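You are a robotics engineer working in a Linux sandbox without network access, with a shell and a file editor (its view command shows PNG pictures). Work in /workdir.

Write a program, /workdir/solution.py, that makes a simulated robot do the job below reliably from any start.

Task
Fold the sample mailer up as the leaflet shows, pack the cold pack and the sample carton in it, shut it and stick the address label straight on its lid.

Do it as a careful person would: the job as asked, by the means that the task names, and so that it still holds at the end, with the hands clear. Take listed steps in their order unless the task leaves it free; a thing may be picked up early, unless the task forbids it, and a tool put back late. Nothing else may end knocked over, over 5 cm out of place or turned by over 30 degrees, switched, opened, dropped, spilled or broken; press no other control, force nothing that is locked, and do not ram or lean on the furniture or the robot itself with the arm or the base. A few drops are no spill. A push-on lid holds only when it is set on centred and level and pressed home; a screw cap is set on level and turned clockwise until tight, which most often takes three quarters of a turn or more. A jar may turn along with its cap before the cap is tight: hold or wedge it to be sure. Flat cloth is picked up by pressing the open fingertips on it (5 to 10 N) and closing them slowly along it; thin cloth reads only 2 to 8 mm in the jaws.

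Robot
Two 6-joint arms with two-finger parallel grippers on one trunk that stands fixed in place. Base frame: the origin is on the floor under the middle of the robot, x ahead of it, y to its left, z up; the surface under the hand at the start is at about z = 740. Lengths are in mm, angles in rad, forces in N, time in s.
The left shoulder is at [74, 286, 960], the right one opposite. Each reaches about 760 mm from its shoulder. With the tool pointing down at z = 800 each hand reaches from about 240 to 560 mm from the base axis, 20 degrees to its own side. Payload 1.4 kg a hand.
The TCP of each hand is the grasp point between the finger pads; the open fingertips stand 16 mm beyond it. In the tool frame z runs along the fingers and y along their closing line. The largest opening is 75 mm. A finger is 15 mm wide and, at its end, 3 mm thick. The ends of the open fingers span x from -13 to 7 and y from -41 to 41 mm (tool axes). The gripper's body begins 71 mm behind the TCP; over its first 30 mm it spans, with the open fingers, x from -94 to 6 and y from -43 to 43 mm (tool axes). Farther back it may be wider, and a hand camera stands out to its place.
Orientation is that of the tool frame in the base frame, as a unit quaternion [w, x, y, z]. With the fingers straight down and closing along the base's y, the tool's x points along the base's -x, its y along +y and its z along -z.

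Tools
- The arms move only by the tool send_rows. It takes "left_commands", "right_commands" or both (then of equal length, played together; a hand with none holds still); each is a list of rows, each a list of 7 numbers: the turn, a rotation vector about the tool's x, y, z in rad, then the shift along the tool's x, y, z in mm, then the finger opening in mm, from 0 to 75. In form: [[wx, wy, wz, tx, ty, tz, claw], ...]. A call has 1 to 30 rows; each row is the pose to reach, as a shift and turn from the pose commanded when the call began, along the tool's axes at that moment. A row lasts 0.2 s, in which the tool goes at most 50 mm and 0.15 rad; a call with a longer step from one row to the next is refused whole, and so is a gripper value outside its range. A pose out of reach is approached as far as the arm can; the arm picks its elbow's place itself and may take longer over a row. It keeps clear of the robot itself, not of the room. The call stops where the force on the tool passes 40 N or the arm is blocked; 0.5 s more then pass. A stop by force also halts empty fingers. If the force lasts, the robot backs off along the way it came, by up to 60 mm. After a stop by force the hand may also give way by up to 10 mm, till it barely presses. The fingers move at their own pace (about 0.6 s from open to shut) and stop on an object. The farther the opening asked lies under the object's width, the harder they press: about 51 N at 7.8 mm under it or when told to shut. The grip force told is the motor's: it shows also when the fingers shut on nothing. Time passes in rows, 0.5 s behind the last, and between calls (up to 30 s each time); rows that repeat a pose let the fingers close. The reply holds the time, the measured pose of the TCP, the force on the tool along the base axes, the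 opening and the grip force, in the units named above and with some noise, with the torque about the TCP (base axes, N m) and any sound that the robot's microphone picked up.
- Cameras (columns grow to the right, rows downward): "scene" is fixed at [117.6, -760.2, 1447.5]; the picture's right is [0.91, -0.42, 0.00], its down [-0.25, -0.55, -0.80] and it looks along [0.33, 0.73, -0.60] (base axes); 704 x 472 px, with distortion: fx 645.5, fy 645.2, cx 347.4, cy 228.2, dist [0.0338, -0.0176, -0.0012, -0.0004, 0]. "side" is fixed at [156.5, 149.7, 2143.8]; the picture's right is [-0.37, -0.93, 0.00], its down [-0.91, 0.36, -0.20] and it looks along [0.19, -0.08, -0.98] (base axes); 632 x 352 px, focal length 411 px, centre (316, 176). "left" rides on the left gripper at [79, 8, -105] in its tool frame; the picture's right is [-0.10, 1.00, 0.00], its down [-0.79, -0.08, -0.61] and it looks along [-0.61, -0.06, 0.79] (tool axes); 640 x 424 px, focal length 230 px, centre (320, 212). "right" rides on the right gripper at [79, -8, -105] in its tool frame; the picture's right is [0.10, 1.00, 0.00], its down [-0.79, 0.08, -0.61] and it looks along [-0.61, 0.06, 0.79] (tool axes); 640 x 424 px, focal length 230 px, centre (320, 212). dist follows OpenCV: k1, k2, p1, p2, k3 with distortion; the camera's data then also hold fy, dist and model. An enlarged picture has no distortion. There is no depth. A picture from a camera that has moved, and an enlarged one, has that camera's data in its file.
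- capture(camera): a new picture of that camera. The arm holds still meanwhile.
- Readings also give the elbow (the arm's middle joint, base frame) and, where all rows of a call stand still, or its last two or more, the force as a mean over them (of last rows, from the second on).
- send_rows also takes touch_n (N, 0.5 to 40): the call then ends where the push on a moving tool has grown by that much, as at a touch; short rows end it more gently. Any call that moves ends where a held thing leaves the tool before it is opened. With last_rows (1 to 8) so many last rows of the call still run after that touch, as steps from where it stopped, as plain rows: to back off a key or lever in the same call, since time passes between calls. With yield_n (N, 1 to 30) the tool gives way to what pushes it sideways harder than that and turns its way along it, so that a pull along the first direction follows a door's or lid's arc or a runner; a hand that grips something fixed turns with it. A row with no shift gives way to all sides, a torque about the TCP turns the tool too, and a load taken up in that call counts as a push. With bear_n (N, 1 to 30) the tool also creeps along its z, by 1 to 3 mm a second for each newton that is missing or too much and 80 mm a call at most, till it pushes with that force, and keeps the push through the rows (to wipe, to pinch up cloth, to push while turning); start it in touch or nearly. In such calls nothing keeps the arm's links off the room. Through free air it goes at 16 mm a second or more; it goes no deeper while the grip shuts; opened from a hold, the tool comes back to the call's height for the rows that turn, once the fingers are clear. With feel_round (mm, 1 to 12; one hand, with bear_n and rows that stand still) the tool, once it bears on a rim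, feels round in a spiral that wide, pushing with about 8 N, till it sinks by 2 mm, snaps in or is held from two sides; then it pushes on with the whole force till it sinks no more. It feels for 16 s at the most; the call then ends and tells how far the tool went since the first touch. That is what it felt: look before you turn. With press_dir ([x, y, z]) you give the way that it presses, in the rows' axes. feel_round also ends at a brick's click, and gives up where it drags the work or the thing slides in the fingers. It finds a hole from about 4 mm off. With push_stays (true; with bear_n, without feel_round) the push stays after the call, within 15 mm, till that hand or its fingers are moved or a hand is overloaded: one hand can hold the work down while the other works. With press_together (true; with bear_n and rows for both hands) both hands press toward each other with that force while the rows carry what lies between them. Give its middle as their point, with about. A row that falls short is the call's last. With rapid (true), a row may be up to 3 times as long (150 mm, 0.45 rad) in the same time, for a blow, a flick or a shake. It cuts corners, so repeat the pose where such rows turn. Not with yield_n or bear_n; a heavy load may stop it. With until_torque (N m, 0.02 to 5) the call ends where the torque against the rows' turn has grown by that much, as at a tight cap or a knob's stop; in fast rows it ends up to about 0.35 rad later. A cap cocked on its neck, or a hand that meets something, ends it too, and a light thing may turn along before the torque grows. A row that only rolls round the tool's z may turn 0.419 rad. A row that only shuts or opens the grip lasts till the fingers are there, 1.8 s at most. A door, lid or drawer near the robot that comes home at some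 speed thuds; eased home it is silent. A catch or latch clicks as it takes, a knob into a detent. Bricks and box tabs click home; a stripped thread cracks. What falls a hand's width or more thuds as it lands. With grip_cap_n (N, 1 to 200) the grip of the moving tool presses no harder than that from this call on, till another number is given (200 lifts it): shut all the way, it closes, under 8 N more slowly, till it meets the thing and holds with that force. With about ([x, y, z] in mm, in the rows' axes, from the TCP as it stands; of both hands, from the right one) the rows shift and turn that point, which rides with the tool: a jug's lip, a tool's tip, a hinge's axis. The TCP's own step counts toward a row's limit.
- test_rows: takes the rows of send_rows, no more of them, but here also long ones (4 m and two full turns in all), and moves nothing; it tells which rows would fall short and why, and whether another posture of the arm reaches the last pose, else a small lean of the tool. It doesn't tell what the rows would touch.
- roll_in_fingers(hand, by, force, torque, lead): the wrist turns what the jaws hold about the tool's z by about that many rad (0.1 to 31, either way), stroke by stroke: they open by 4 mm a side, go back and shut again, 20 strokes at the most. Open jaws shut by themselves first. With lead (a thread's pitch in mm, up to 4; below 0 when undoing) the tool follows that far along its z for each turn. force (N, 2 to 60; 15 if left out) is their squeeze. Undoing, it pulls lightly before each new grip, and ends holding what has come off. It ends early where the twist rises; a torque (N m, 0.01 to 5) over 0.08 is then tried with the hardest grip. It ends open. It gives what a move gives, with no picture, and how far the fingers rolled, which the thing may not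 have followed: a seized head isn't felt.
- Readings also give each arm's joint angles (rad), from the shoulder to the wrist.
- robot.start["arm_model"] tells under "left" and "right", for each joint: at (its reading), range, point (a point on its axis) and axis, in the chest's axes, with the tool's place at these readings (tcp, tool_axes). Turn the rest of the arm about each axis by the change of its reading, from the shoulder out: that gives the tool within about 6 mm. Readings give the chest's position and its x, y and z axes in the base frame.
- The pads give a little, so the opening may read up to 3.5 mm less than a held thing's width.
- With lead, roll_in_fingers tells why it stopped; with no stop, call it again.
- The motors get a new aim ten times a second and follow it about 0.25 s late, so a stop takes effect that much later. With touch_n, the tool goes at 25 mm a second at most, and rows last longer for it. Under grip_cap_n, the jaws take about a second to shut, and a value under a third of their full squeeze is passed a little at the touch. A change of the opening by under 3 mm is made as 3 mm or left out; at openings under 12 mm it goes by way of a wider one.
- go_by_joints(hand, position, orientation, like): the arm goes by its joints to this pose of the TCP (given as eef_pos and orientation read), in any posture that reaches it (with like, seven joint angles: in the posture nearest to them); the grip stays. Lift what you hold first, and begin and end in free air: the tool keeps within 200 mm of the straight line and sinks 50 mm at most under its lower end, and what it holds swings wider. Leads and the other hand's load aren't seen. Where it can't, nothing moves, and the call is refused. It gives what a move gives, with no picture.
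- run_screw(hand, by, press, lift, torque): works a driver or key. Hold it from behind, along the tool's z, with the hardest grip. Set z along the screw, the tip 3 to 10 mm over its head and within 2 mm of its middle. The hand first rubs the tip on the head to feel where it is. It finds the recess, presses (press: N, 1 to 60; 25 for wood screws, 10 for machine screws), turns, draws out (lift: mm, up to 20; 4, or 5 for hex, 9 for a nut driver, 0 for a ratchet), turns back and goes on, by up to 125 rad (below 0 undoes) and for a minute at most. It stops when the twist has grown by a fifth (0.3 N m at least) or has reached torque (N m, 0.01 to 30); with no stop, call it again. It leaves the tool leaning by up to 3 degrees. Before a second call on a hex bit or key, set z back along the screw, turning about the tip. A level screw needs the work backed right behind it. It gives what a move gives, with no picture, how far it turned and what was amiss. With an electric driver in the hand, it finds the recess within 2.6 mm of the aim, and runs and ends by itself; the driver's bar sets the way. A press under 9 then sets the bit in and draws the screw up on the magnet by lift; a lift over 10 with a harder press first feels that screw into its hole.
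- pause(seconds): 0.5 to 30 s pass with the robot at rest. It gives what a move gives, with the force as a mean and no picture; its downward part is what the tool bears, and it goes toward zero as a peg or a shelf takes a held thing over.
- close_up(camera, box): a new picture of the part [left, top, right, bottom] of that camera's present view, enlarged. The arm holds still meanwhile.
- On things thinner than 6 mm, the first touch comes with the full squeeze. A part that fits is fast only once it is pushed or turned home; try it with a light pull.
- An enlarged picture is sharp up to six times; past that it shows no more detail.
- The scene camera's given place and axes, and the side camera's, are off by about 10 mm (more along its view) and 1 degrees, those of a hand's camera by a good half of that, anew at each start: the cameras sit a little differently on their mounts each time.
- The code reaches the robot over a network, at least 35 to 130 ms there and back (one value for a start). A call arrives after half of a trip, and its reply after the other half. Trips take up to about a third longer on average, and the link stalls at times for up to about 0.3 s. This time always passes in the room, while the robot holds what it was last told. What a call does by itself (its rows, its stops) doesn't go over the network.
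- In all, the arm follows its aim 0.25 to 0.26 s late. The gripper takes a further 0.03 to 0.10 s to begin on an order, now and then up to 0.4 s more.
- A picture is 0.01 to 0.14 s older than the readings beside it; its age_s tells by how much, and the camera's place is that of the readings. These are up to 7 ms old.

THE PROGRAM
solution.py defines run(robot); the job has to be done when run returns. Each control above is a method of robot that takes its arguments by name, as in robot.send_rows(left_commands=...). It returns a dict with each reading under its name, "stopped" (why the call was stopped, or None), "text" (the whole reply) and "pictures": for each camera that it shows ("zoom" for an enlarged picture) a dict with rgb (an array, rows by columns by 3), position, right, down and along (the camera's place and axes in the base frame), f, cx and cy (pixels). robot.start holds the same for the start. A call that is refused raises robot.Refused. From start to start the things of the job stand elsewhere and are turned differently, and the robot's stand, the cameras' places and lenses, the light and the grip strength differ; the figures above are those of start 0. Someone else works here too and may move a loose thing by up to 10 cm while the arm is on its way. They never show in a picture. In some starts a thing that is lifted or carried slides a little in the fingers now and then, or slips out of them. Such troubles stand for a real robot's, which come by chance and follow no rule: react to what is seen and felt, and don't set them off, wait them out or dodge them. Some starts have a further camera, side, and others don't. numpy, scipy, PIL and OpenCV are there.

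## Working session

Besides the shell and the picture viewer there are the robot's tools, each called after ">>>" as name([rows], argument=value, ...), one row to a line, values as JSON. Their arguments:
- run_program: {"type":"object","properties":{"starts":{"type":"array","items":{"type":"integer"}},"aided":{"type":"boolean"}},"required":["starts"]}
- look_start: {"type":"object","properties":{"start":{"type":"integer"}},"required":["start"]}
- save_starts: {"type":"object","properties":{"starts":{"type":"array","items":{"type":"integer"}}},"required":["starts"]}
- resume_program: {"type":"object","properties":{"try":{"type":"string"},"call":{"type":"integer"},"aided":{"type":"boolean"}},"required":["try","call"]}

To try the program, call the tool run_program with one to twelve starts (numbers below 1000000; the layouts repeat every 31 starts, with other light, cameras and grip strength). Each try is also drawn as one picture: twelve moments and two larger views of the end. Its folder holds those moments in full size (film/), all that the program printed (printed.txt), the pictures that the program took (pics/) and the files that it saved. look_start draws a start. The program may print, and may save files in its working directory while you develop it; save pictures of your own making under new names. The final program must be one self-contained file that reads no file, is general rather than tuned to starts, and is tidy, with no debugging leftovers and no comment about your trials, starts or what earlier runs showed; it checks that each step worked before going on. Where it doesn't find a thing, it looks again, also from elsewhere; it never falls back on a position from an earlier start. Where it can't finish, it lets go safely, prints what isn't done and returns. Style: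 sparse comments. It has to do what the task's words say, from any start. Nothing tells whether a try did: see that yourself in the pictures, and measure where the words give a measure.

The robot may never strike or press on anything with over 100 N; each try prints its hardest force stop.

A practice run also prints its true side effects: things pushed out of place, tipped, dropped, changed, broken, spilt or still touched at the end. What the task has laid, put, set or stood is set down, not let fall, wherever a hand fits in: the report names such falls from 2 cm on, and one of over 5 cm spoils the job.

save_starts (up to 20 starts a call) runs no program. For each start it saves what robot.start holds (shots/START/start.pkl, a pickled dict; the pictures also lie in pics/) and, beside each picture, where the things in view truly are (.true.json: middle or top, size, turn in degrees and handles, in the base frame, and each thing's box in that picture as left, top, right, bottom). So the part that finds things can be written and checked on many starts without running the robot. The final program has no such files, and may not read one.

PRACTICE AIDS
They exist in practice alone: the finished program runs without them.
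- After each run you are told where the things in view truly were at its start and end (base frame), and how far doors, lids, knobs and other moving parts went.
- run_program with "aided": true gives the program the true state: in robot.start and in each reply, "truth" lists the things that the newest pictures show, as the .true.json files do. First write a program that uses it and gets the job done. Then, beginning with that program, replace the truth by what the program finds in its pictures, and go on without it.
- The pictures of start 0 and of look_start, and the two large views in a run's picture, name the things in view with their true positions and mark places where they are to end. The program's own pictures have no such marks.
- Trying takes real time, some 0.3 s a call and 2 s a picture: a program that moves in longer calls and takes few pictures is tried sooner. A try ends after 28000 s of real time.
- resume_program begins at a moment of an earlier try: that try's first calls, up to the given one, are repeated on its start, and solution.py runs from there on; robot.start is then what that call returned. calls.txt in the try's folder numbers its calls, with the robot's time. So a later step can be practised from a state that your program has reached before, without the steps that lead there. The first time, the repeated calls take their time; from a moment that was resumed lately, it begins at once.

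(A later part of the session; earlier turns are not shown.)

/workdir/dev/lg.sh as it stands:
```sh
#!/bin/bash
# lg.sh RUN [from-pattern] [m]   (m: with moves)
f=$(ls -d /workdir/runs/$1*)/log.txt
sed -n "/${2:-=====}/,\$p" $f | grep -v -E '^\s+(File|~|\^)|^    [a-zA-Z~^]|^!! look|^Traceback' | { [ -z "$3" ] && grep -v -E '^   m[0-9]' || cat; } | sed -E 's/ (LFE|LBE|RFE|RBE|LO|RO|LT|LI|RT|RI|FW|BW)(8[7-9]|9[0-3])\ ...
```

>>> run_program(starts=[0,3,8,12,20,27], aided=true)

```text
start 0: the program ran to its end; ended at 571 s after 262 calls; force stops 0; side effects: parcel front is still touched; picture: runs/085_start0/film.png
truly, at the start (base frame, mm): sample mailer middle [392.0, -102.0, 741.0], turned -89.0 degrees; cold pack middle [280.0, 188.0, 749.0], turned -86.0 degrees; sample mailer inside top [396.0, -102.0, 743.0], turned -89.0 degrees; sample carton middle [521.0, 118.0, 749.0], turned -172.0 degrees; address label middle [537.0, -322.0, 816.0], turned -70.0 degrees; sample mailer left front ear middle [300.0, 7.0, 741.0], turned to -0.0 degrees (shut 90.0, open 0.0); sample mailer left wall top middle [389.0, 53.0, 741.0], turned to 0.0 degrees (shut 90.0, open 0.0); sample mailer left inner wall middle [388.0, 87.0, 741.0], turned to 0.0 degrees (shut 90.0, open 0.0); sample mailer left outer wall middle [389.0, 18.0, 741.0], turned to -0.0 degrees (shut 90.0, open 0.0); sample mailer front wall middle [302.0, -104.0, 741.0], turned to 0.0 degrees (shut 90.0, open 0.0); sample mailer right front ear middle [306.0, -215.0, 741.0], turned to -0.0 degrees (shut 90.0, open 0.0); sample mailer right outer wall middle [395.0, -222.0, 741.0], turned to -0.0 degrees (shut 90.0, open 0.0); sample mailer left back ear middle [479.0, 11.0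, 741.0], turned to 0.0 degrees (shut 90.0, open 0.0); sample mailer right wall top middle [396.0, -257.0, 741.0], turned to 0.0 degrees (shut 90.0, open 0.0); sample mailer right inner wall middle [397.0, -291.0, 741.0], turned to 0.0 degrees (shut 90.0, open 0.0); sample mailer back wall middle [483.0, -100.0, 741.0], turned to -0.0 degrees (shut 90.0, open 0.0)
truly, at the end (base frame, mm): sample mailer middle [392.0, 66.0, 741.0], turned -88.0 degrees; cold pack middle [281.0, 316.0, 749.0], turned -78.0 degrees; sample mailer inside top [396.0, 66.0, 743.0], turned -88.0 degrees; sample carton middle [566.0, 344.0, 749.0], turned -161.0 degrees; address label middle [537.0, -322.0, 816.0], turned -70.0 degrees; sample mailer left front ear middle [330.0, 175.0, 772.0], turned to 0.0 degrees (shut 90.0, open 0.0); sample mailer front wall middle [333.0, 64.0, 773.0], turned to 90.5 degrees (shut 90.0, open 0.0); sample mailer left outer wall middle [388.0, 186.0, 742.0], turned to 0.0 degrees (shut 90.0, open 0.0); sample mailer left wall top middle [387.0, 220.0, 742.0], turned to 1.0 degrees (shut 90.0, open 0.0); sample mailer left back ear middle [464.0, 179.0, 767.0], turned to -9.8 degrees (shut 90.0, open 0.0); sample mailer left inner wall middle [386.0, 255.0, 743.0], turned to 1.1 degrees (shut 90.0, open 0.0); sample mailer back wall middle [464.0, 68.0, 770.0], turned to 66.0 degrees (shut 90.0, open 0.0); sample mailer right front ear middle [363.0, -21.0, 771.0], turned to 88.5 degrees (shut 90.0, open 0.0); sample mailer right lid wing middle [505.0, -31.0, 852.0], turned to -1.3 degrees (shut 90.0, open 0.0); sample mailer left lid wing middle [497.0, 170.0, 852.0], turned to 0.6 degrees (shut 90.0, open 0.0); sample mailer right back ear middle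 [442.0, -18.0, 780.0], turned to 89.3 degrees (shut 90.0, open 0.0)
truly, parts that move: sample mailer left front ear turns from 90 (shut) to 0 (open) degrees: -0 at the start, -0 to -0 on the way, 0 at the end; sample mailer left wall top turns from 90 (shut) to 0 (open) degrees: 0 at the start, 0 to 4.4 on the way, 1 at the end; sample mailer left inner wall turns from 90 (shut) to 0 (open) degrees: 0 at the start, 0 to 1.3 on the way, 1.1 at the end; sample mailer left outer wall turns from 90 (shut) to 0 (open) degrees: -0 at the start, -6.7 to 2 on the way, 0 at the end; sample mailer front wall turns from 90 (shut) to 0 (open) degrees: 0 at the start, 0 to 90.5 on the way, 90.5 at the end; sample mailer right front ear turns from 90 (shut) to 0 (open) degrees: -0 at the start, -0 to 172 on the way, 88.5 at the end; sample mailer right outer wall turns from 90 (shut) to 0 (open) degrees: -0 at the start, -0 to 2.2 on the way, 0.4 at the end; sample mailer left back ear turns from 90 (shut) to 0 (open) degrees: 0 at the start, -30.5 to 37.8 on the way, -9.8 at the end
[246] miss right_back something is in the right hand's way
[254] miss right_back something is in the right hand's way
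[262] miss right_back something is in the right hand's way
ENDED in 4 folding the ears in: Trouble('the back wall leans out too far') calls 262 pics 94 735s

start 3: the program ran to its end; ended at 930 s after 485 calls; force stops 0; side effects: none; picture: runs/085_start3/film.png
truly, at the start (base frame, mm): sample mailer middle [540.0, -55.0, 741.0], turned 63.0 degrees; cold pack middle [505.0, 376.0, 749.0], turned 177.0 degrees; sample mailer inside top [537.0, -53.0, 743.0], turned 63.0 degrees; sample carton middle [487.0, 210.0, 749.0], turned 154.0 degrees; address label middle [432.0, -361.0, 816.0], turned -118.0 degrees; sample mailer tuck flap middle [304.0, 63.0, 741.0], turned to -0.0 degrees (shut 90.0, open 0.0); sample mailer right lid wing middle [424.0, 115.0, 741.0], turned to 0.0 degrees (shut 90.0, open 0.0); sample mailer lid middle [380.0, 25.0, 741.0], turned to -0.0 degrees (shut 90.0, open 0.0); sample mailer left lid wing middle [334.0, -64.0, 741.0], turned to 0.0 degrees (shut 90.0, open 0.0); sample mailer left back ear middle [411.0, -115.0, 741.0], turned to 0.0 degrees (shut 90.0, open 0.0); sample mailer right back ear middle [510.0, 84.0, 741.0], turned to 0.0 degrees (shut 90.0, open 0.0); sample mailer back wall middle [459.0, -15.0, 741.0], turned to -0.0 degrees (shut 90.0, open 0.0); sample mailer left wall top middle [471.0, -194.0, 741.0], turned to 0.0 degrees (shut 90.0, open 0.0); sample mailer left inner wall middle [456.0, -224.0, 741.0], turned to 0.0 degrees (shut 90.0, open 0.0); sample mailer left outer wall middle [487.0, -162.0, 741.0], turned to -0.0 degrees (shut 90.0, open 0.0); sample mailer right outer wall middle [594.0, 52.0, 741.0], turned to -0.0 degrees (shut 90.0, open 0.0)
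truly, at the end (base frame, mm): sample mailer middle [313.0, -91.0, 742.0], turned -57.0 degrees; cold pack middle [505.0, 376.0, 749.0], turned 177.0 degrees; sample mailer inside top [317.0, -89.0, 743.0], turned -57.0 degrees; sample carton middle [628.0, 303.0, 749.0], turned 166.0 degrees; address label middle [432.0, -361.0, 816.0], turned -118.0 degrees; sample mailer back wall middle [389.0, -41.0, 742.0], turned to -0.0 degrees (shut 90.0, open 0.0); sample mailer lid middle [463.0, 8.0, 742.0], turned to 0.0 degrees (shut 90.0, open 0.0); sample mailer left back ear middle [327.0, 51.0, 742.0], turned to 0.0 degrees (shut 90.0, open 0.0); sample mailer right back ear middle [449.0, -135.0, 742.0], turned to 0.0 degrees (shut 90.0, open 0.0); sample mailer left lid wing middle [408.0, 92.0, 742.0], turned to 0.2 degrees (shut 90.0, open 0.0); sample mailer right lid wing middle [519.0, -76.0, 742.0], turned to 0.0 degrees (shut 90.0, open 0.0); sample mailer left outer wall middle [247.0, 9.0, 741.0], turned to -0.0 degrees (shut 90.0, open 0.0); sample mailer right outer wall middle [379.0, -191.0, 742.0], turned to -0.0 degrees (shut 90.0, open 0.0); sample mailer tuck flap middle [534.0, 54.0, 742.0], turned to 0.0 degrees (shut 90.0, open 0.0); sample mailer left wall top middle [228.0, 38.0, 741.0], turned to -0.0 degrees (shut 90.0, open 0.0); sample mailer front wall middle [238.0, -141.0, 741.0], turned to -0.0 degrees (shut 90.0, open 0.0)
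truly, parts that move: sample mailer tuck flap turns from 90 (shut) to 0 (open) degrees: -0 at the start, -0 to -0 on the way, 0 at the end; sample mailer right lid wing turns from 90 (shut) to 0 (open) degrees: 0 at the start, 0 to 0 on the way, 0 at the end; sample mailer lid turns from 90 (shut) to 0 (open) degrees: -0 at the start, -0 to 0.1 on the way, 0 at the end; sample mailer left lid wing turns from 90 (shut) to 0 (open) degrees: 0 at the start, 0 to 0.2 on the way, 0.2 at the end; sample mailer left back ear turns from 90 (shut) to 0 (open) degrees: 0 at the start, 0 to 0.2 on the way, 0 at the end; sample mailer right back ear turns from 90 (shut) to 0 (open) degrees: 0 at the start, 0 to 0 on the way, 0 at the end; sample mailer back wall turns from 90 (shut) to 0 (open) degrees: -0 at the start, -0.1 to -0 on the way, -0 at the end; sample mailer left wall top turns from 90 (shut) to 0 (open) degrees: 0 at the start, 0 to 0 on the way, -0 at the end
[411] stop in push_blank<place_blank stopped in row 22 (left hand): the arm was blocked (hand on something outside); the commanded pose is now the 
[418] stop in push_blank<place_blank stopped in row 22 (left hand): the arm was blocked (hand on something outside); the commanded pose is now the 
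[425] stop in push_blank<place_blank stopped in row 22 (left hand): the arm was blocked (hand on something outside); the commanded pose is now the 
[432] stop in push_blank<place_blank stopped in row 22 (left hand): the arm was blocked (hand on something outside); the commanded pose is now the 
[439] stop in push_blank<place_blank stopped in row 22 (left hand): the arm was blocked (hand on something outside); the commanded pose is now the 
[446] stop in push_blank<place_blank stopped in row 22 (left hand): the arm was blocked (hand on something outside); the commanded pose is now the 
[453] stop in push_blank<place_blank stopped in row 22 (left hand): the arm was blocked (hand on something outside); the commanded pose is now the 
[460] stop in push_blank<place_blank stopped in row 22 (left hand): the arm was blocked (hand on something outside); the commanded pose is now the 
[467] stop in push_blank<place_blank stopped in row 22 (left hand): the arm was blocked (hand on something outside); the commanded pose is now the 
[474] stop in push_blank<place_blank stopped in row 21 (left hand): the arm was blocked (hand on something outside); the commanded pose is now the 
[481] stop in push_blank<place_blank stopped in row 22 (left hand): the arm was blocked (hand on something outside); the commanded pose is now the 
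[485] failed place_blank gaps 59.6 59.5 
ENDED in 2 laying the blank out: Trouble('the flat mailer does not come into place') calls 485 pics 88 793s

start 8: the program ran to its end; ended at 454 s after 198 calls; force stops 0; side effects: none; picture: runs/085_start8/film.png
truly, at the start (base frame, mm): sample mailer middle [451.0, 19.0, 741.0], turned -155.0 degrees; cold pack middle [335.0, 244.0, 749.0], turned -38.0 degrees; sample mailer inside top [452.0, 16.0, 743.0], turned -155.0 degrees; sample carton middle [373.0, 404.0, 749.0], turned -22.0 degrees; address label middle [413.0, -388.0, 816.0], turned -55.0 degrees; sample mailer right inner wall middle [280.0, -62.0, 741.0], turned to 0.0 degrees (shut 90.0, open 0.0); sample mailer right wall top middle [311.0, -47.0, 741.0], turned to 0.0 degrees (shut 90.0, open 0.0); sample mailer right outer wall middle [342.0, -32.0, 741.0], turned to -0.0 degrees (shut 90.0, open 0.0); sample mailer right front ear middle [312.0, 52.0, 741.0], turned to -0.0 degrees (shut 90.0, open 0.0); sample mailer right back ear middle [388.0, -109.0, 741.0], turned to 0.0 degrees (shut 90.0, open 0.0); sample mailer right lid wing middle [437.0, -187.0, 741.0], turned to 0.0 degrees (shut 90.0, open 0.0); sample mailer front wall middle [412.0, 101.0, 741.0], turned to 0.0 degrees (shut 90.0, open 0.0); sample mailer back wall middle [489.0, -63.0, 741.0], turned to -0.0 degrees (shut 90.0, open 0.0); sample mailer lid middle [527.0, -143.0, 741.0], turned to -0.0 degrees (shut 90.0, open 0.0); sample mailer left front ear middle [513.0, 147.0, 741.0], turned to -0.0 degrees (shut 90.0, open 0.0); sample mailer left outer wall middle [559.0, 71.0, 741.0], turned to -0.0 degrees (shut 90.0, open 0.0)
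truly, at the end (base frame, mm): sample mailer middle [391.0, -51.0, 741.0], turned -100.0 degrees; cold pack middle [543.0, 359.0, 749.0], turned -19.0 degrees; sample mailer inside top [395.0, -51.0, 743.0], turned -100.0 degrees; sample carton middle [401.0, 435.0, 749.0], turned -18.0 degrees; address label middle [413.0, -388.0, 816.0], turned -55.0 degrees; sample mailer right lid wing middle [511.0, -174.0, 833.0], turned to 0.3 degrees (shut 90.0, open 0.0); sample mailer left lid wing middle [545.0, 24.0, 833.0], turned to 1.3 degrees (shut 90.0, open 0.0); sample mailer left back ear middle [483.0, 45.0, 769.0], turned to 16.4 degrees (shut 90.0, open 0.0); sample mailer lid middle [528.0, -75.0, 832.0], turned to -0.1 degrees (shut 90.0, open 0.0); sample mailer right back ear middle [450.0, -174.0, 764.0], turned to 0.1 degrees (shut 90.0, open 0.0); sample mailer tuck flap middle [583.0, -85.0, 896.0], turned to -0.1 degrees (shut 90.0, open 0.0); sample mailer right outer wall middle [370.0, -169.0, 742.0], turned to 0.1 degrees (shut 90.0, open 0.0); sample mailer right front ear middle [290.0, -145.0, 760.0], turned to 0.2 degrees (shut 90.0, open 0.0); sample mailer left front ear middle [329.0, 73.0, 760.0], turned to -0.0 degrees (shut 90.0, open 0.0); sample mailer left outer wall middle [412.0, 68.0, 742.0], turned to 0.0 degrees (shut 90.0, open 0.0); sample mailer right wall top middle [364.0, -203.0, 742.0], turned to -0.0 degrees (shut 90.0, open 0.0)
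truly, parts that move: sample mailer right inner wall turns from 90 (shut) to 0 (open) degrees: 0 at the start, 0 to 0 on the way, 0 at the end; sample mailer right wall top turns from 90 (shut) to 0 (open) degrees: 0 at the start, 0 to 0 on the way, -0 at the end; sample mailer right outer wall turns from 90 (shut) to 0 (open) degrees: -0 at the start, -0 to 1.6 on the way, 0.1 at the end; sample mailer right front ear turns from 90 (shut) to 0 (open) degrees: -0 at the start, -0 to 0.2 on the way, 0.2 at the end; sample mailer right back ear turns from 90 (shut) to 0 (open) degrees: 0 at the start, -0.2 to 0.2 on the way, 0.1 at the end; sample mailer right lid wing turns from 90 (shut) to 0 (open) degrees: 0 at the start, 0 to 0.3 on the way, 0.3 at the end; sample mailer front wall turns from 90 (shut) to 0 (open) degrees: 0 at the start, 0 to 78.7 on the way, 36.8 at the end; sample mailer back wall turns from 90 (shut) to 0 (open) degrees: -0 at the start, -2.7 to 111.8 on the way, 48.7 at the end
[178] failed push_away gaps 59.5 59.7 FW36 LFE3 LBE19 LO4 LT4 LI4 LW4 RO6
[188] failed push_away gaps 59.7 59.7 FW37 BW50 LFE3 LBE16 LT2 LI3 LW2
[198] failed push_away gaps 60.1 59.7 FW37 BW50 LFE2 LBE17 LT2 LI3
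ENDED in 3 raising the front and back walls: Trouble('the mailer does not slide away from the robot') calls 198 pics 71 472s

start 12: the program ran to its end; ended at 830 s after 425 calls; force stops 0; side effects: none; picture: runs/085_start12/film.png
truly, at the start (base frame, mm): sample mailer middle [411.0, 109.0, 741.0], turned -119.0 degrees; cold pack middle [664.0, 233.0, 749.0], turned -61.0 degrees; sample mailer inside top [415.0, 107.0, 743.0], turned -119.0 degrees; sample carton middle [510.0, 472.0, 749.0], turned 47.0 degrees; address label middle [513.0, -202.0, 816.0], turned -122.0 degrees; sample mailer right inner wall middle [318.0, -56.0, 741.0], turned to 0.0 degrees (shut 90.0, open 0.0); sample mailer right wall top middle [335.0, -26.0, 741.0], turned to 0.0 degrees (shut 90.0, open 0.0); sample mailer right front ear middle [279.0, 56.0, 741.0], turned to -0.0 degrees (shut 90.0, open 0.0); sample mailer right outer wall middle [352.0, 5.0, 741.0], turned to -0.0 degrees (shut 90.0, open 0.0); sample mailer right back ear middle [434.0, -32.0, 741.0], turned to 0.0 degrees (shut 90.0, open 0.0); sample mailer left front ear middle [388.0, 250.0, 741.0], turned to -0.0 degrees (shut 90.0, open 0.0); sample mailer front wall middle [333.0, 153.0, 741.0], turned to 0.0 degrees (shut 90.0, open 0.0); sample mailer left outer wall middle [470.0, 214.0, 741.0], turned to -0.0 degrees (shut 90.0, open 0.0); sample mailer left wall top middle [487.0, 244.0, 741.0], turned to 0.0 degrees (shut 90.0, open 0.0); sample mailer back wall middle [490.0, 64.0, 741.0], turned to -0.0 degrees (shut 90.0, open 0.0); sample mailer left inner wall middle [504.0, 274.0, 741.0], turned to 0.0 degrees (shut 90.0, open 0.0)
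truly, at the end (base frame, mm): sample mailer middle [411.0, 109.0, 741.0], turned -119.0 degrees; cold pack middle [583.0, 377.0, 749.0], turned -47.0 degrees; sample mailer inside top [415.0, 107.0, 743.0], turned -119.0 degrees; sample carton middle [510.0, 472.0, 749.0], turned 47.0 degrees; address label middle [513.0, -202.0, 816.0], turned -122.0 degrees; sample mailer right outer wall middle [352.0, 5.0, 741.0], turned to -0.0 degrees (shut 90.0, open 0.0); sample mailer right wall top middle [335.0, -26.0, 741.0], turned to 0.0 degrees (shut 90.0, open 0.0); sample mailer right back ear middle [434.0, -32.0, 741.0], turned to 0.0 degrees (shut 90.0, open 0.0); sample mailer right inner wall middle [318.0, -56.0, 741.0], turned to 0.0 degrees (shut 90.0, open 0.0); sample mailer back wall middle [490.0, 64.0, 741.0], turned to -0.0 degrees (shut 90.0, open 0.0); sample mailer right front ear middle [279.0, 56.0, 741.0], turned to -0.0 degrees (shut 90.0, open 0.0); sample mailer front wall middle [333.0, 153.0, 741.0], turned to 0.0 degrees (shut 90.0, open 0.0); sample mailer right lid wing middle [519.0, -67.0, 741.0], turned to 0.0 degrees (shut 90.0, open 0.0); sample mailer lid middle [567.0, 21.0, 741.0], turned to -0.0 degrees (shut 90.0, open 0.0); sample mailer left outer wall middle [470.0, 214.0, 741.0], turned to -0.0 degrees (shut 90.0, open 0.0); sample mailer left back ear middle [543.0, 162.0, 741.0], turned to 0.0 degrees (shut 90.0, open 0.0)
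truly, parts that move: sample mailer right inner wall turns from 90 (shut) to 0 (open) degrees: 0 at the start, 0 to 0 on the way, 0 at the end; sample mailer right wall top turns from 90 (shut) to 0 (open) degrees: 0 at the start, 0 to 0 on the way, 0 at the end; sample mailer right front ear turns from 90 (shut) to 0 (open) degrees: -0 at the start, -0 to -0 on the way, -0 at the end; sample mailer right outer wall turns from 90 (shut) to 0 (open) degrees: -0 at the start, -0 to -0 on the way, -0 at the end; sample mailer right back ear turns from 90 (shut) to 0 (open) degrees: 0 at the start, 0 to 0 on the way, 0 at the end; sample mailer left front ear turns from 90 (shut) to 0 (open) degrees: -0 at the start, -0 to -0 on the way, -0 at the end; sample mailer front wall turns from 90 (shut) to 0 (open) degrees: 0 at the start, 0 to 0 on the way, 0 at the end; sample mailer left outer wall turns from 90 (shut) to 0 (open) degrees: -0 at the start, -0 to -0 on the way, -0 at the end
[146] failed place_blank gaps 60.1 60.5 
[239] failed place_blank gaps 60.1 60.1 
[332] failed place_blank gaps 60.1 60.1 
[425] failed place_blank gaps 60.1 60.1 
ENDED in 2 laying the blank out: Trouble('the flat mailer does not come into place') calls 425 pics 88 659s

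start 20: the program ran to its end; ended at 318 s after 148 calls; force stops 0; side effects: parcel is still touched; picture: runs/085_start20/film.png
truly, at the start (base frame, mm): sample mailer middle [343.0, 57.0, 741.0], turned -73.0 degrees; cold pack middle [351.0, 457.0, 749.0], turned -21.0 degrees; sample mailer inside top [347.0, 58.0, 743.0], turned -73.0 degrees; sample carton middle [505.0, 362.0, 749.0], turned -180.0 degrees; address label middle [302.0, -342.0, 816.0], turned -54.0 degrees; label feeder middle [352.0, -306.0, 777.0], turned -54.0 degrees; sample mailer left wall top middle [297.0, 205.0, 741.0], turned to 0.0 degrees (shut 90.0, open 0.0); sample mailer left inner wall middle [287.0, 237.0, 741.0], turned to 0.0 degrees (shut 90.0, open 0.0); sample mailer left outer wall middle [308.0, 171.0, 741.0], turned to -0.0 degrees (shut 90.0, open 0.0); sample mailer left back ear middle [395.0, 189.0, 741.0], turned to 0.0 degrees (shut 90.0, open 0.0); sample mailer left front ear middle [225.0, 136.0, 741.0], turned to -0.0 degrees (shut 90.0, open 0.0); sample mailer left lid wing middle [485.0, 206.0, 741.0], turned to 0.0 degrees (shut 90.0, open 0.0); sample mailer back wall middle [430.0, 84.0, 741.0], turned to -0.0 degrees (shut 90.0, open 0.0); sample mailer front wall middle [257.0, 30.0, 741.0], turned to 0.0 degrees (shut 90.0, open 0.0); sample mailer lid middle [515.0, 110.0, 741.0], turned to -0.0 degrees (shut 90.0, open 0.0); sample mailer right back ear middle [461.0, -23.0, 741.0], turned to 0.0 degrees (shut 90.0, open 0.0)
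truly, at the end (base frame, mm): sample mailer middle [356.0, 18.0, 741.0], turned -91.0 degrees; cold pack middle [351.0, 457.0, 749.0], turned -21.0 degrees; sample mailer inside top [360.0, 18.0, 743.0], turned -91.0 degrees; sample carton middle [517.0, 390.0, 749.0], turned -177.0 degrees; address label middle [302.0, -342.0, 816.0], turned -54.0 degrees; sample mailer right outer wall middle [355.0, -101.0, 742.0], turned to 0.4 degrees (shut 90.0, open 0.0); sample mailer right front ear middle [271.0, -91.0, 759.0], turned to 0.2 degrees (shut 90.0, open 0.0); sample mailer right wall top middle [354.0, -136.0, 742.0], turned to -0.0 degrees (shut 90.0, open 0.0); sample mailer front wall middle [272.0, 20.0, 759.0], turned to 35.2 degrees (shut 90.0, open 0.0); sample mailer right back ear middle [443.0, -94.0, 749.0], turned to 0.2 degrees (shut 90.0, open 0.0); sample mailer right inner wall middle [353.0, -171.0, 742.0], turned to 0.0 degrees (shut 90.0, open 0.0); sample mailer back wall middle [446.0, 17.0, 749.0], turned to 14.4 degrees (shut 90.0, open 0.0); sample mailer left front ear middle [275.0, 131.0, 759.0], turned to 0.0 degrees (shut 90.0, open 0.0); sample mailer left outer wall middle [358.0, 138.0, 742.0], turned to 0.7 degrees (shut 90.0, open 0.0); sample mailer right lid wing middle [531.0, -85.0, 772.0], turned to 0.2 degrees (shut 90.0, open 0.0); sample mailer left back ear middle [444.0, 127.0, 757.0], turned to 19.1 degrees (shut 90.0, open 0.0)
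truly, parts that move: sample mailer left wall top turns from 90 (shut) to 0 (open) degrees: 0 at the start, 0 to 0 on the way, -0 at the end; sample mailer left inner wall turns from 90 (shut) to 0 (open) degrees: 0 at the start, 0 to 0 on the way, 0 at the end; sample mailer left outer wall turns from 90 (shut) to 0 (open) degrees: -0 at the start, -0 to 1.3 on the way, 0.7 at the end; sample mailer left back ear turns from 90 (shut) to 0 (open) degrees: 0 at the start, 0 to 33.3 on the way, 19.1 at the end; sample mailer left front ear turns from 90 (shut) to 0 (open) degrees: -0 at the start, -0 to -0 on the way, 0 at the end; sample mailer left lid wing turns from 90 (shut) to 0 (open) degrees: 0 at the start, 0 to 0 on the way, 0 at the end; sample mailer back wall turns from 90 (shut) to 0 (open) degrees: -0 at the start, -0.7 to 41.7 on the way, 14.4 at the end; sample mailer front wall turns from 90 (shut) to 0 (open) degrees: 0 at the start, 0 to 76.9 on the way, 35.2 at the end

ENDED in 3 raising the front and back walls: Trouble('the mailer does not lie as expected') calls 148 pics 61 342s

start 27: the program ran to its end; ended at 715 s after 320 calls; force stops 0; side effects: parcel front is still touched; picture: runs/085_start27/film.png
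truly, at the start (base frame, mm): sample mailer middle [423.0, 20.0, 741.0], turned -24.0 degrees; cold pack middle [462.0, 459.0, 749.0], turned -80.0 degrees; sample mailer inside top [424.0, 24.0, 743.0], turned -24.0 degrees; sample carton middle [277.0, 340.0, 749.0], turned 11.0 degrees; address label middle [557.0, -226.0, 816.0], turned -106.0 degrees; sample mailer left lid wing middle [403.0, 226.0, 741.0], turned to 0.0 degrees (shut 90.0, open 0.0); sample mailer left back ear middle [356.0, 147.0, 741.0], turned to 0.0 degrees (shut 90.0, open 0.0); sample mailer left inner wall middle [249.0, 96.0, 741.0], turned to 0.0 degrees (shut 90.0, open 0.0); sample mailer left wall top middle [281.0, 82.0, 741.0], turned to 0.0 degrees (shut 90.0, open 0.0); sample mailer left outer wall middle [313.0, 68.0, 741.0], turned to -0.0 degrees (shut 90.0, open 0.0); sample mailer lid middle [494.0, 185.0, 741.0], turned to -0.0 degrees (shut 90.0, open 0.0); sample mailer back wall middle [459.0, 104.0, 741.0], turned to -0.0 degrees (shut 90.0, open 0.0); sample mailer tuck flap middle [528.0, 263.0, 741.0], turned to -0.0 degrees (shut 90.0, open 0.0); sample mailer left front ear middle [285.0, -17.0, 741.0], turned to -0.0 degrees (shut 90.0, open 0.0); sample mailer right lid wing middle [587.0, 146.0, 741.0], turned to 0.0 degrees (shut 90.0, open 0.0); sample mailer right back ear middle [560.0, 58.0, 741.0], turned to 0.0 degrees (shut 90.0, open 0.0)
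truly, at the end (base frame, mm): sample mailer middle [410.0, 134.0, 741.0], turned -85.0 degrees; cold pack middle [462.0, 459.0, 749.0], turned -80.0 degrees; sample mailer inside top [414.0, 134.0, 743.0], turned -85.0 degrees; sample carton middle [339.0, 466.0, 749.0], turned 31.0 degrees; address label middle [557.0, -226.0, 816.0], turned -106.0 degrees; sample mailer left front ear middle [341.0, 239.0, 772.0], turned to 0.0 degrees (shut 90.0, open 0.0); sample mailer front wall middle [351.0, 128.0, 773.0], turned to 89.8 degrees (shut 90.0, open 0.0); sample mailer left outer wall middle [399.0, 253.0, 742.0], turned to 0.0 degrees (shut 90.0, open 0.0); sample mailer left wall top middle [395.0, 288.0, 742.0], turned to 0.9 degrees (shut 90.0, open 0.0); sample mailer left back ear middle [476.0, 251.0, 766.0], turned to -9.2 degrees (shut 90.0, open 0.0); sample mailer back wall middle [484.0, 140.0, 769.0], turned to 61.6 degrees (shut 90.0, open 0.0); sample mailer right front ear middle [385.0, 45.0, 772.0], turned to 87.3 degrees (shut 90.0, open 0.0); sample mailer left inner wall middle [392.0, 322.0, 743.0], turned to 1.0 degrees (shut 90.0, open 0.0); sample mailer right back ear middle [468.0, 53.0, 781.0], turned to 89.1 degrees (shut 90.0, open 0.0); sample mailer left lid wing middle [517.0, 244.0, 848.0], turned to 1.3 degrees (shut 90.0, open 0.0); sample mailer lid middle [526.0, 144.0, 847.0], turned to -0.7 degrees (shut 90.0, open 0.0)
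truly, parts that move: sample mailer left lid wing turns from 90 (shut) to 0 (open) degrees: 0 at the start, 0 to 1.4 on the way, 1.3 at the end; sample mailer left back ear turns from 90 (shut) to 0 (open) degrees: 0 at the start, -29.7 to 40.5 on the way, -9.2 at the end; sample mailer left inner wall turns from 90 (shut) to 0 (open) degrees: 0 at the start, 0 to 1.3 on the way, 1 at the end; sample mailer left wall top turns from 90 (shut) to 0 (open) degrees: 0 at the start, 0 to 3.1 on the way, 0.9 at the end; sample mailer left outer wall turns from 90 (shut) to 0 (open) degrees: -0 at the start, -7 to 1.8 on the way, 0 at the end; sample mailer lid turns from 90 (shut) to 0 (open) degrees: -0 at the start, -4.2 to 0.6 on the way, -0.7 at the end; sample mailer back wall turns from 90 (shut) to 0 (open) degrees: -0 at the start, -0.3 to 149.9 on the way, 61.6 at the end; sample mailer tuck flap turns from 90 (shut) to 0 (open) degrees: -0 at the start, -0 to -0 on the way, 0 at the end
[304] miss right_back something is in the right hand's way
[312] miss right_back something is in the right hand's way
[320] miss right_back something is in the right hand's way
ENDED in 4 folding the ears in: Trouble('the back wall leans out too far') calls 320 pics 107 914s
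```

```bash
cd /workdir; dev/lg.sh 085_start12 "===== 2" m | grep -v "sight\|locate_blank" | sed -n '8,30p' | cut -c1-150; echo; dev/lg.sh 085_start3 "===== 2" m | grep -v "sight\|locate_blank" | sed -n '8,66p' | cut -c1-130
```

```text
 cold pack by [-84.2 142.7] now (578 379 -46.6)
> push_blank 55
 m56 push_blank l [-225 -331 200] lag [0 4 0] F [0 0 0] g60 dq [5 -16 13 13 10 -4] 
 m57 push_blank r [-126 134 70] lag [-1 4 0] F [0 0 0] g0 dq [2 22 -17 -17 -6 13] 
 m58 push_blank r [-126 134 -1] lag [0 0 -1] F [0 0 0] g0 dq [-5 26 11 -17 16 -7] 
 m59 push_blank r [-103 126 -1] lag [31 11 -1] F [1 1 -4] g0 dq [-7 66 -19 -159 -8 -7] 
 m60 push_blank r [-111 129 59] lag [-6 -2 -4] F [0 0 0] g0 dq [-7 -26 -19 38 -12 -13] 
 (411 109 -119.4) true [411.0, 109.0, 741.0]
> push_blank 62
 m63 push_blank r [-126 134 70] lag [2 -3 0] F [0 0 0] g0 dq [1 23 12 -19 11 13] 
 m64 push_blank r [-126 134 -1] lag [1 -2 -2] F [0 0 0] g0 dq [8 25 18 -26 -13 -11] 
 m65 push_blank r [-103 126 -1] lag [31 10 -1] F [1 1 -4] g0 dq [2 66 -22 -160 -22 -1] 
 m66 push_blank r [-111 129 59] lag [-6 -3 -5] F [0 0 0] g0 dq [-3 -24 -17 36 -12 -15] 
 (410 107 -119.5) true [411.0, 109.0, 741.0]
> push_blank 68
 m69 push_blank r [-126 134 70] lag [2 -2 0] F [0 0 0] g0 dq [1 20 15 -23 9 13] 
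 m70 push_blank r [-126 134 -1] lag [0 -3 -2] F [0 0 0] g0 dq [9 26 16 -21 -9 -9] 
 m71 push_blank r [-103 126 -1] lag [31 9 -1] F [1 1 -4] g0 dq [4 64 -20 -161 -26 0] 
 m72 push_blank r [-111 129 59] lag [-6 -3 -5] F [0 0 0] g0 dq [-1 -28 -11 33 -10 -11] 
 (411 108 -119.4) true [411.0, 109.0, 741.0]
> push_blank 74
 m75 push_blank r [-126 134 70] lag [1 -1 4] F [0 0 0] g0 dq [-1 19 4 -8 8 13] 
 m76 push_blank r [-126 134 -1] lag [-1 -1 -2] F [0 0 0] g0 dq [-1 26 13 -16 -15 -12] 

 sample carton by [134.7 96.4] now (623 317 -13.3)
> push_blank 55
 m56 push_blank l [328 507 200] lag [1 -4 -2] F [0 0 0] g60 dq [1 -13 14 9 7 -6] 
 m57 push_blank r [126 134 70] lag [1 -2 1] F [0 0 0] g0 dq [-3 19 -22 -13 11 10] 
 m58 push_blank r [126 134 -1] lag [1 -2 -3] F [0 0 0] g0 dq [-11 29 17 -22 -16 -14] 
 m60 push_blank r [103 126 -1] lag [6 8 -9] F [-1 1 -4] g0 dq [20 63 -5 -51 -38 11] 
 m61 push_blank r [111 129 59] lag [8 2 -4] F [0 0 0] g0 dq [5 -28 -23 35 -16 -10] 
 (512 50 22.7) true [509.0, 41.0, 742.0]
> push_blank 63
 m64 push_blank r [461 -371 200] lag [0 0 0] F [0 0 0] g60 dq [-3 -23 19 12 -13 -13] 
 m65 push_blank l [126 134 70] lag [2 3 1] F [0 0 0] g0 dq [-5 18 -15 -24 -8 10] 
 m66 push_blank l [126 134 -1] lag [0 2 -2] F [0 0 0] g0 dq [-7 29 7 -15 14 -11] 
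 m67 push_blank l [103 126 -1] lag [-16 -25 -3] F [-1 -1 -4] g0 dq [43 52 -5 -6 -103 26] 
 m68 push_blank l [111 129 59] lag [-5 6 -7] F [0 0 0] g0 dq [-6 -24 -11 35 -15 -9] 
 (444 -69 2.7) true [437.0, -78.0, 742.0]
> push_blank 70
 m71 push_blank l [-100 252 70] lag [2 -1 1] F [0 0 0] g0 dq [-7 -20 5 -14 9 11] 
 m72 push_blank l [-100 252 -1] lag [1 0 -1] F [0 0 0] g0 dq [-6 24 6 -18 -14 9] 
!! stop in push_blank<place_blank stopped in row 30 (left hand): the arm was blocked (hand on something outside); the commanded po
 m74 push_blank l [-236 184 -1] lag [0 0 0] F [2 0 -4] g0 dq [0 0 0 0 0 0] 
 (468 -101 -9.1) true [459.0, -112.0, 742.0]
> push_blank 77
 m78 push_blank l [-325 526 200] lag [2 0 -2] F [0 0 0] g60 dq [-3 -25 24 5 7 -16] 
 m79 push_blank r [-164 -83 70] lag [2 6 11] F [0 0 0] g0 dq [11 -6 3 -30 9 23] 
 m80 push_blank r [-164 -83 -1] lag [-3 7 -5] F [0 0 0] g0 dq [13 39 37 -85 -18 22] 
 m82 push_blank r [-147 -66 -1] lag [28 -24 -3] F [1 -1 -4] g0 dq [42 -8 56 73 -55 15] 
 m83 push_blank r [-153 -72 59] lag [8 -6 5] F [0 0 0] g0 dq [11 -49 -4 33 -11 -8] 
 (352 -34 -44.7) true [347.0, -37.0, 742.0]
> push_blank 85
 m86 push_blank r [-220 -396 200] lag [2 1 1] F [0 0 0] g60 dq [-4 -30 22 20 -22 -21] 
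 m87 push_blank l [-126 134 70] lag [-1 1 1] F [0 0 0] g0 dq [-1 21 -23 -13 -7 7] 
 m88 push_blank l [-126 134 -1] lag [3 1 -1] F [0 0 0] g0 dq [-1 28 8 -22 18 -11] 
!! stop in push_blank<place_blank stopped in row 23 (left hand): the arm was blocked (hand on something outside); the commanded po
 m90 push_blank l [-191 -11 0] lag [0 0 0] F [1 1 -4] g0 dq [0 0 0 0 0 0] 
 (356 -26 -47.0) true [350.0, -35.0, 742.0]
> push_blank 93
 m94 push_blank l [-126 134 70] lag [0 -1 1] F [0 0 0] g0 dq [-5 -33 20 -22 9 10] 
 m95 push_blank l [-126 134 -1] lag [3 1 -1] F [0 0 0] g0 dq [-4 26 17 -31 -14 7] 
!! stop in push_blank<place_blank stopped in row 21 (left hand): the arm was blocked (hand on something outside); the commanded po
 m97 push_blank l [-224 -4 1] lag [0 0 0] F [1 1 -4] g0 dq [0 0 0 0 0 0] 
 (357 -27 -47.0) true [350.0, -35.0, 742.0]
> push_blank 100
 m101 push_blank l [-126 134 70] lag [0 0 1] F [0 0 0] g0 dq [-8 -28 11 -17 9 12] 
 m102 push_blank l [-126 134 -1] lag [1 1 -1] F [0 0 0] g0 dq [-7 29 15 -26 -14 10] 
!! stop in push_blank<place_blank stopped in row 21 (left hand): the arm was blocked (hand on something outside); the commanded po
 m104 push_blank l [-223 -4 1] lag [0 0 0] F [1 1 -4] g0 dq [0 0 0 0 0 0] 
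 (356 -27 -47.0) true [350.0, -35.0, 742.0]
> push_blank 107
 m108 push_blank l [-126 134 70] lag [0 -1 1] F [0 0 0] g0 dq [-4 -32 14 -19 12 10] 
 m109 push_blank l [-126 134 -1] lag [1 0 -1] F [0 0 0] g0 dq [3 30 12 -25 -13 9] 
!! stop in push_blank<place_blank stopped in row 21 (left hand): the arm was blocked (hand on something outside); the commanded po
 m111 push_blank l [-223 -4 1] lag [0 0 0] F [1 1 -4] g0 dq [0 0 0 0 0 0] 
 (355 -29 -46.8) true [350.0, -37.0, 742.0]
> push_blank 114
 m115 push_blank l [-126 134 70] lag [0 -1 0] F [0 0 0] g0 dq [-6 -24 8 -14 9 9] 
 m116 push_blank l [-126 134 -1] lag [2 0 -1] F [0 0 0] g0 dq [-5 29 13 -28 -16 -11] 
!! stop in push_blank<place_blank stopped in row 22 (left hand): the arm was blocked (hand on something outside); the commanded po
 m118 push_blank l [-199 -19 1] lag [0 0 0] F [1 1 -4] g0 dq [0 0 0 0 0 0] 
 (358 -36 -46.1) true [351.0, -45.0, 742.0]
```

```bash
cd /workdir; dev/lg.sh 085_start8 "===== 3" m | grep -v "lookout" | cut -c1-135 | head -62; echo; dev/lg.sh 085_start20 "> lever_back" | cut -c1-150
```

```text
===== 3 raising the front and back walls
 m102 raise_walls r [-40 80 48] lag [2 2 5] F [0 0 0] g0 dq [2 11 -26 -8 -21 -13] 
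 m103 raise_walls r [-40 80 15] lag [0 1 -1] F [0 0 0] g0 dq [1 19 15 -34 -17 14] 
 m104 raise_walls r [-40 80 3] lag [2 3 2] F [0 0 -18] g0 dq [0 109 62 116 82 14] 
 look 109 raise_walls share 0.74 moved (-0.3 -0.7 -0.1) err (-0.3 -0.5 0.0) |
> take_ear 109
 m110 lift_ear l [-156 84 50] lag [-2 5 2] F [0 0 0] g0 dq [-10 35 -46 -1 10 15] 
 m111 lift_ear l [-156 84 -1] lag [-3 0 0] F [0 0 -2] g0 dq [-7 41 13 -20 0 11] 
 m113 lift_ear l [-163 84 51] lag [-1 0 4] F [0 0 0] g0 dq [-5 -39 15 -16 -15 -21] 
 m114 lift_ear l [-156 84 50] lag [1 1 3] F [0 0 0] g0 dq [5 -28 -27 21 -12 12] 
 m115 lift_ear l [-156 84 -1] lag [1 -2 1] F [0 0 -2] g0 dq [5 42 16 -23 19 -9] 
 m117 lift_ear l [-163 84 51] lag [-1 0 6] F [0 0 0] g0 dq [-5 -43 13 -16 -15 -21] 
 look 122 take_ear share 0.77 moved (0.0 0.2 -0.0) err (-0.3 -0.5 -0.1) | LBE12
 m123 take_ear l [-153 92 44] lag [1 2 6] F [0 0 0] g34 dq [-5 32 -32 -4 -28 11] 
 m124 take_ear l [-91 92 19] lag [4 0 3] F [0 0 0] g34 dq [10 -38 17 -34 11 30] 
 m125 take_ear l [-97 92 9] lag [0 -1 0] F [0 0 0] g2 dq [-1 30 -16 -19 -11 -3] 
 m126 raise_walls r [-40 81 33] lag [-1 0 -1] F [0 0 0] g0 dq [8 -24 -17 23 1 4] 
> crease_front 126
 m127 crease_front r [-20 -88 48] lag [3 -2 0] F [0 0 0] g0 dq [20 -10 4 -21 32 26] 
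 m128 crease_front r [-20 -88 15] lag [6 2 3] F [0 0 0] g0 dq [10 10 1 -32 16 13] 
 m129 crease_front r [-20 -88 3] lag [2 1 -1] F [0 0 -12] g0 dq [2 64 35 102 3 22] 
 m130 crease_front l [-97 67 83] lag [1 -2 4] F [0 0 1] g2 dq [8 -38 18 -26 -12 -6] 
 m131 crease_front l [-97 9 135] lag [2 -1 4] F [0 -2 1] g2 dq [17 -32 18 -18 -14 -9] 
 m132 crease_front l [-97 -36 150] lag [1 0 3] F [0 -3 1] g2 dq [19 -12 18 -34 -25 -17] 
 m133 crease_front l [-97 55 100] lag [2 -3 3] F [0 0 0] g2 dq [-4 26 -35 40 -39 26] 
 m134 crease_front r [-48 -104 84] lag [-5 -3 -4] F [0 0 0] g0 dq [8 -11 22 19 31 18] 
 m135 crease_front l [-97 92 9] lag [0 -3 0] F [0 0 0] g2 dq [-2 35 -27 39 -15 -20] 
 look 140 crease_front share 0.83 moved (1.3 0.9 -0.4) err (-0.3 0.6 0.1) | FW36 LBE31
> lever_back 140
 m141 lever_back r [-58 -25 48] lag [-1 -3 -3] F [0 0 0] g0 dq [5 14 19 -34 -23 -15] 
 m142 lever_back r [-58 -25 15] lag [2 3 2] F [0 0 0] g0 dq [5 10 11 -44 -23 -14] 
 m143 lever_back r [-58 -25 3] lag [2 6 4] F [0 0 -18] g0 dq [1 77 45 199 41 39] 
 m144 lever_back l [-97 84 24] lag [3 3 2] F [0 -1 2] g2 dq [16 -39 17 -49 -19 -18] 
 m145 lever_back l [-97 78 30] lag [2 3 2] F [1 -2 2] g2 dq [20 -33 7 -37 -32 -14] 
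 m146 lever_back l [-139 83 46] lag [-2 0 2] F [0 0 0] g24 dq [-8 -27 5 28 -23 -24] 
 look 151 lever_back share 0.76 moved (-0.8 -2.3 0.7) err (-0.0 -0.6 -0.1) | FW36 BW15 LBE17
> raise_back 151
 m152 raise_back l [-175 122 30] lag [0 1 7] F [0 0 0] g0 dq [-4 18 -19 -8 -23 10] 
 m153 raise_back l [-115 122 4] lag [1 2 -1] F [0 0 0] g0 dq [7 -27 11 -30 20 26] 
 m154 raise_back l [-64 122 7] lag [9 -13 -2] F [2 0 1] g0 dq [37 23 -13 -25 -19 22] 
 m155 raise_back l [-66 120 24] lag [3 -5 5] F [0 -1 2] g0 dq [6 -38 10 -10 -89 27] 
 m156 raise_back l [-66 106 45] lag [6 -6 14] F [0 -3 2] g0 dq [20 -49 21 -7 -129 36] 
 m157 raise_back l [-66 79 60] lag [4 5 11] F [1 -6 1] g0 dq [37 -31 14 25 -94 12] 
 m158 raise_back l [-66 54 62] lag [1 7 2] F [2 -7 -1] g0 dq [36 -10 23 96 -48 -23] 
 m159 raise_back l [-66 43 59] lag [1 -1 1] F [2 -6 -2] g0 dq [38 -8 33 119 -29 -28] 
 m160 raise_back l [-66 43 59] lag [1 0 1] F [2 -6 -2] g0 dq [39 -6 31 113 -36 -24] 
 m161 release_back l [-206 125 100] lag [-1 -3 0] F [0 0 0] g0 dq [-5 -23 -30 53 -17 -30] 
 m162 release_back r [-59 -23 73] lag [-3 -1 0] F [0 0 0] g0 dq [-4 -19 -20 38 -9 -9] 
 look 168 release_back share 0.82 moved (-2.3 -1.3 0.4) err (-1.2 -1.0 -0.3) | LBE16
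> push_away 168
 m169 push_away r [-417 -114 200] lag [1 0 1] F [0 0 0] g60 dq [-6 7 10 21 17 16] 
 m170 push_away l [0 35 80] lag [1 4 4] F [0 0 0] g0 dq [4 29 -34 -16 20 -13] 
 m171 push_away l [0 35 10] lag [1 2 0] F [0 0 0] g0 dq [3 34 3 -19 11 13] 
 m172 push_away l [0 72 80] lag [-3 -2 -1] F [0 0 0] g0 dq [4 -33 20 15 14 15] 
 look 178 push_away share 0.55 moved (-1.3 -34.5 -2.3) err (-0.4 -25.8 -0.0) | FW36 LBE16
!! failed push_away gaps 59.5 59.7 FW36 LFE3 LBE19 LO4 LT4 LI4 LW4 RO6
> push_away 178
 m179 push_away r [-423 -110 200] lag [1 0 -2] F [0 0 0] g60 dq [-4 -25 26 6 18 17] 
 m180 push_away l [0 35 80] lag [-2 1 1] F [0 0 0] g0 dq [2 22 -14 -24 18 -14] 
 m181 push_away l [0 35 10] lag [0 -1 -1] F [0 0 0] g0 dq [4 26 16 -27 12 14] 
 m182 push_away l [0 60 80] lag [1 -1 3] F [0 0 0] g0 dq [6 -32 11 21 16 15] 
 look 188 push_away share 0.84 moved (-4.9 -19.1 -6.0) err (-1.1 -1.1 0.0) | LBE16

> lever_back 128
 look 139 lever_back share 0.49 moved (-0.3 -0.4 0.5) err (0.2 1.0 -0.1) | FW35 BW14 LBE19
 look 143 lever_back share 0.49 moved (-0.2 -0.6 0.5) err (0.3 0.8 -0.1) | FW35 BW14 LBE19
 look 148 lever_back share 0.45 moved (-1.1 -1.0 0.5) err (-0.5 0.4 -0.1) | FW35 BW14 LBE19
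<run_path>.Trouble: the mailer does not lie as expected

ENDED in 3 raising the front and back walls: Trouble('the mailer does not lie as expected')
```

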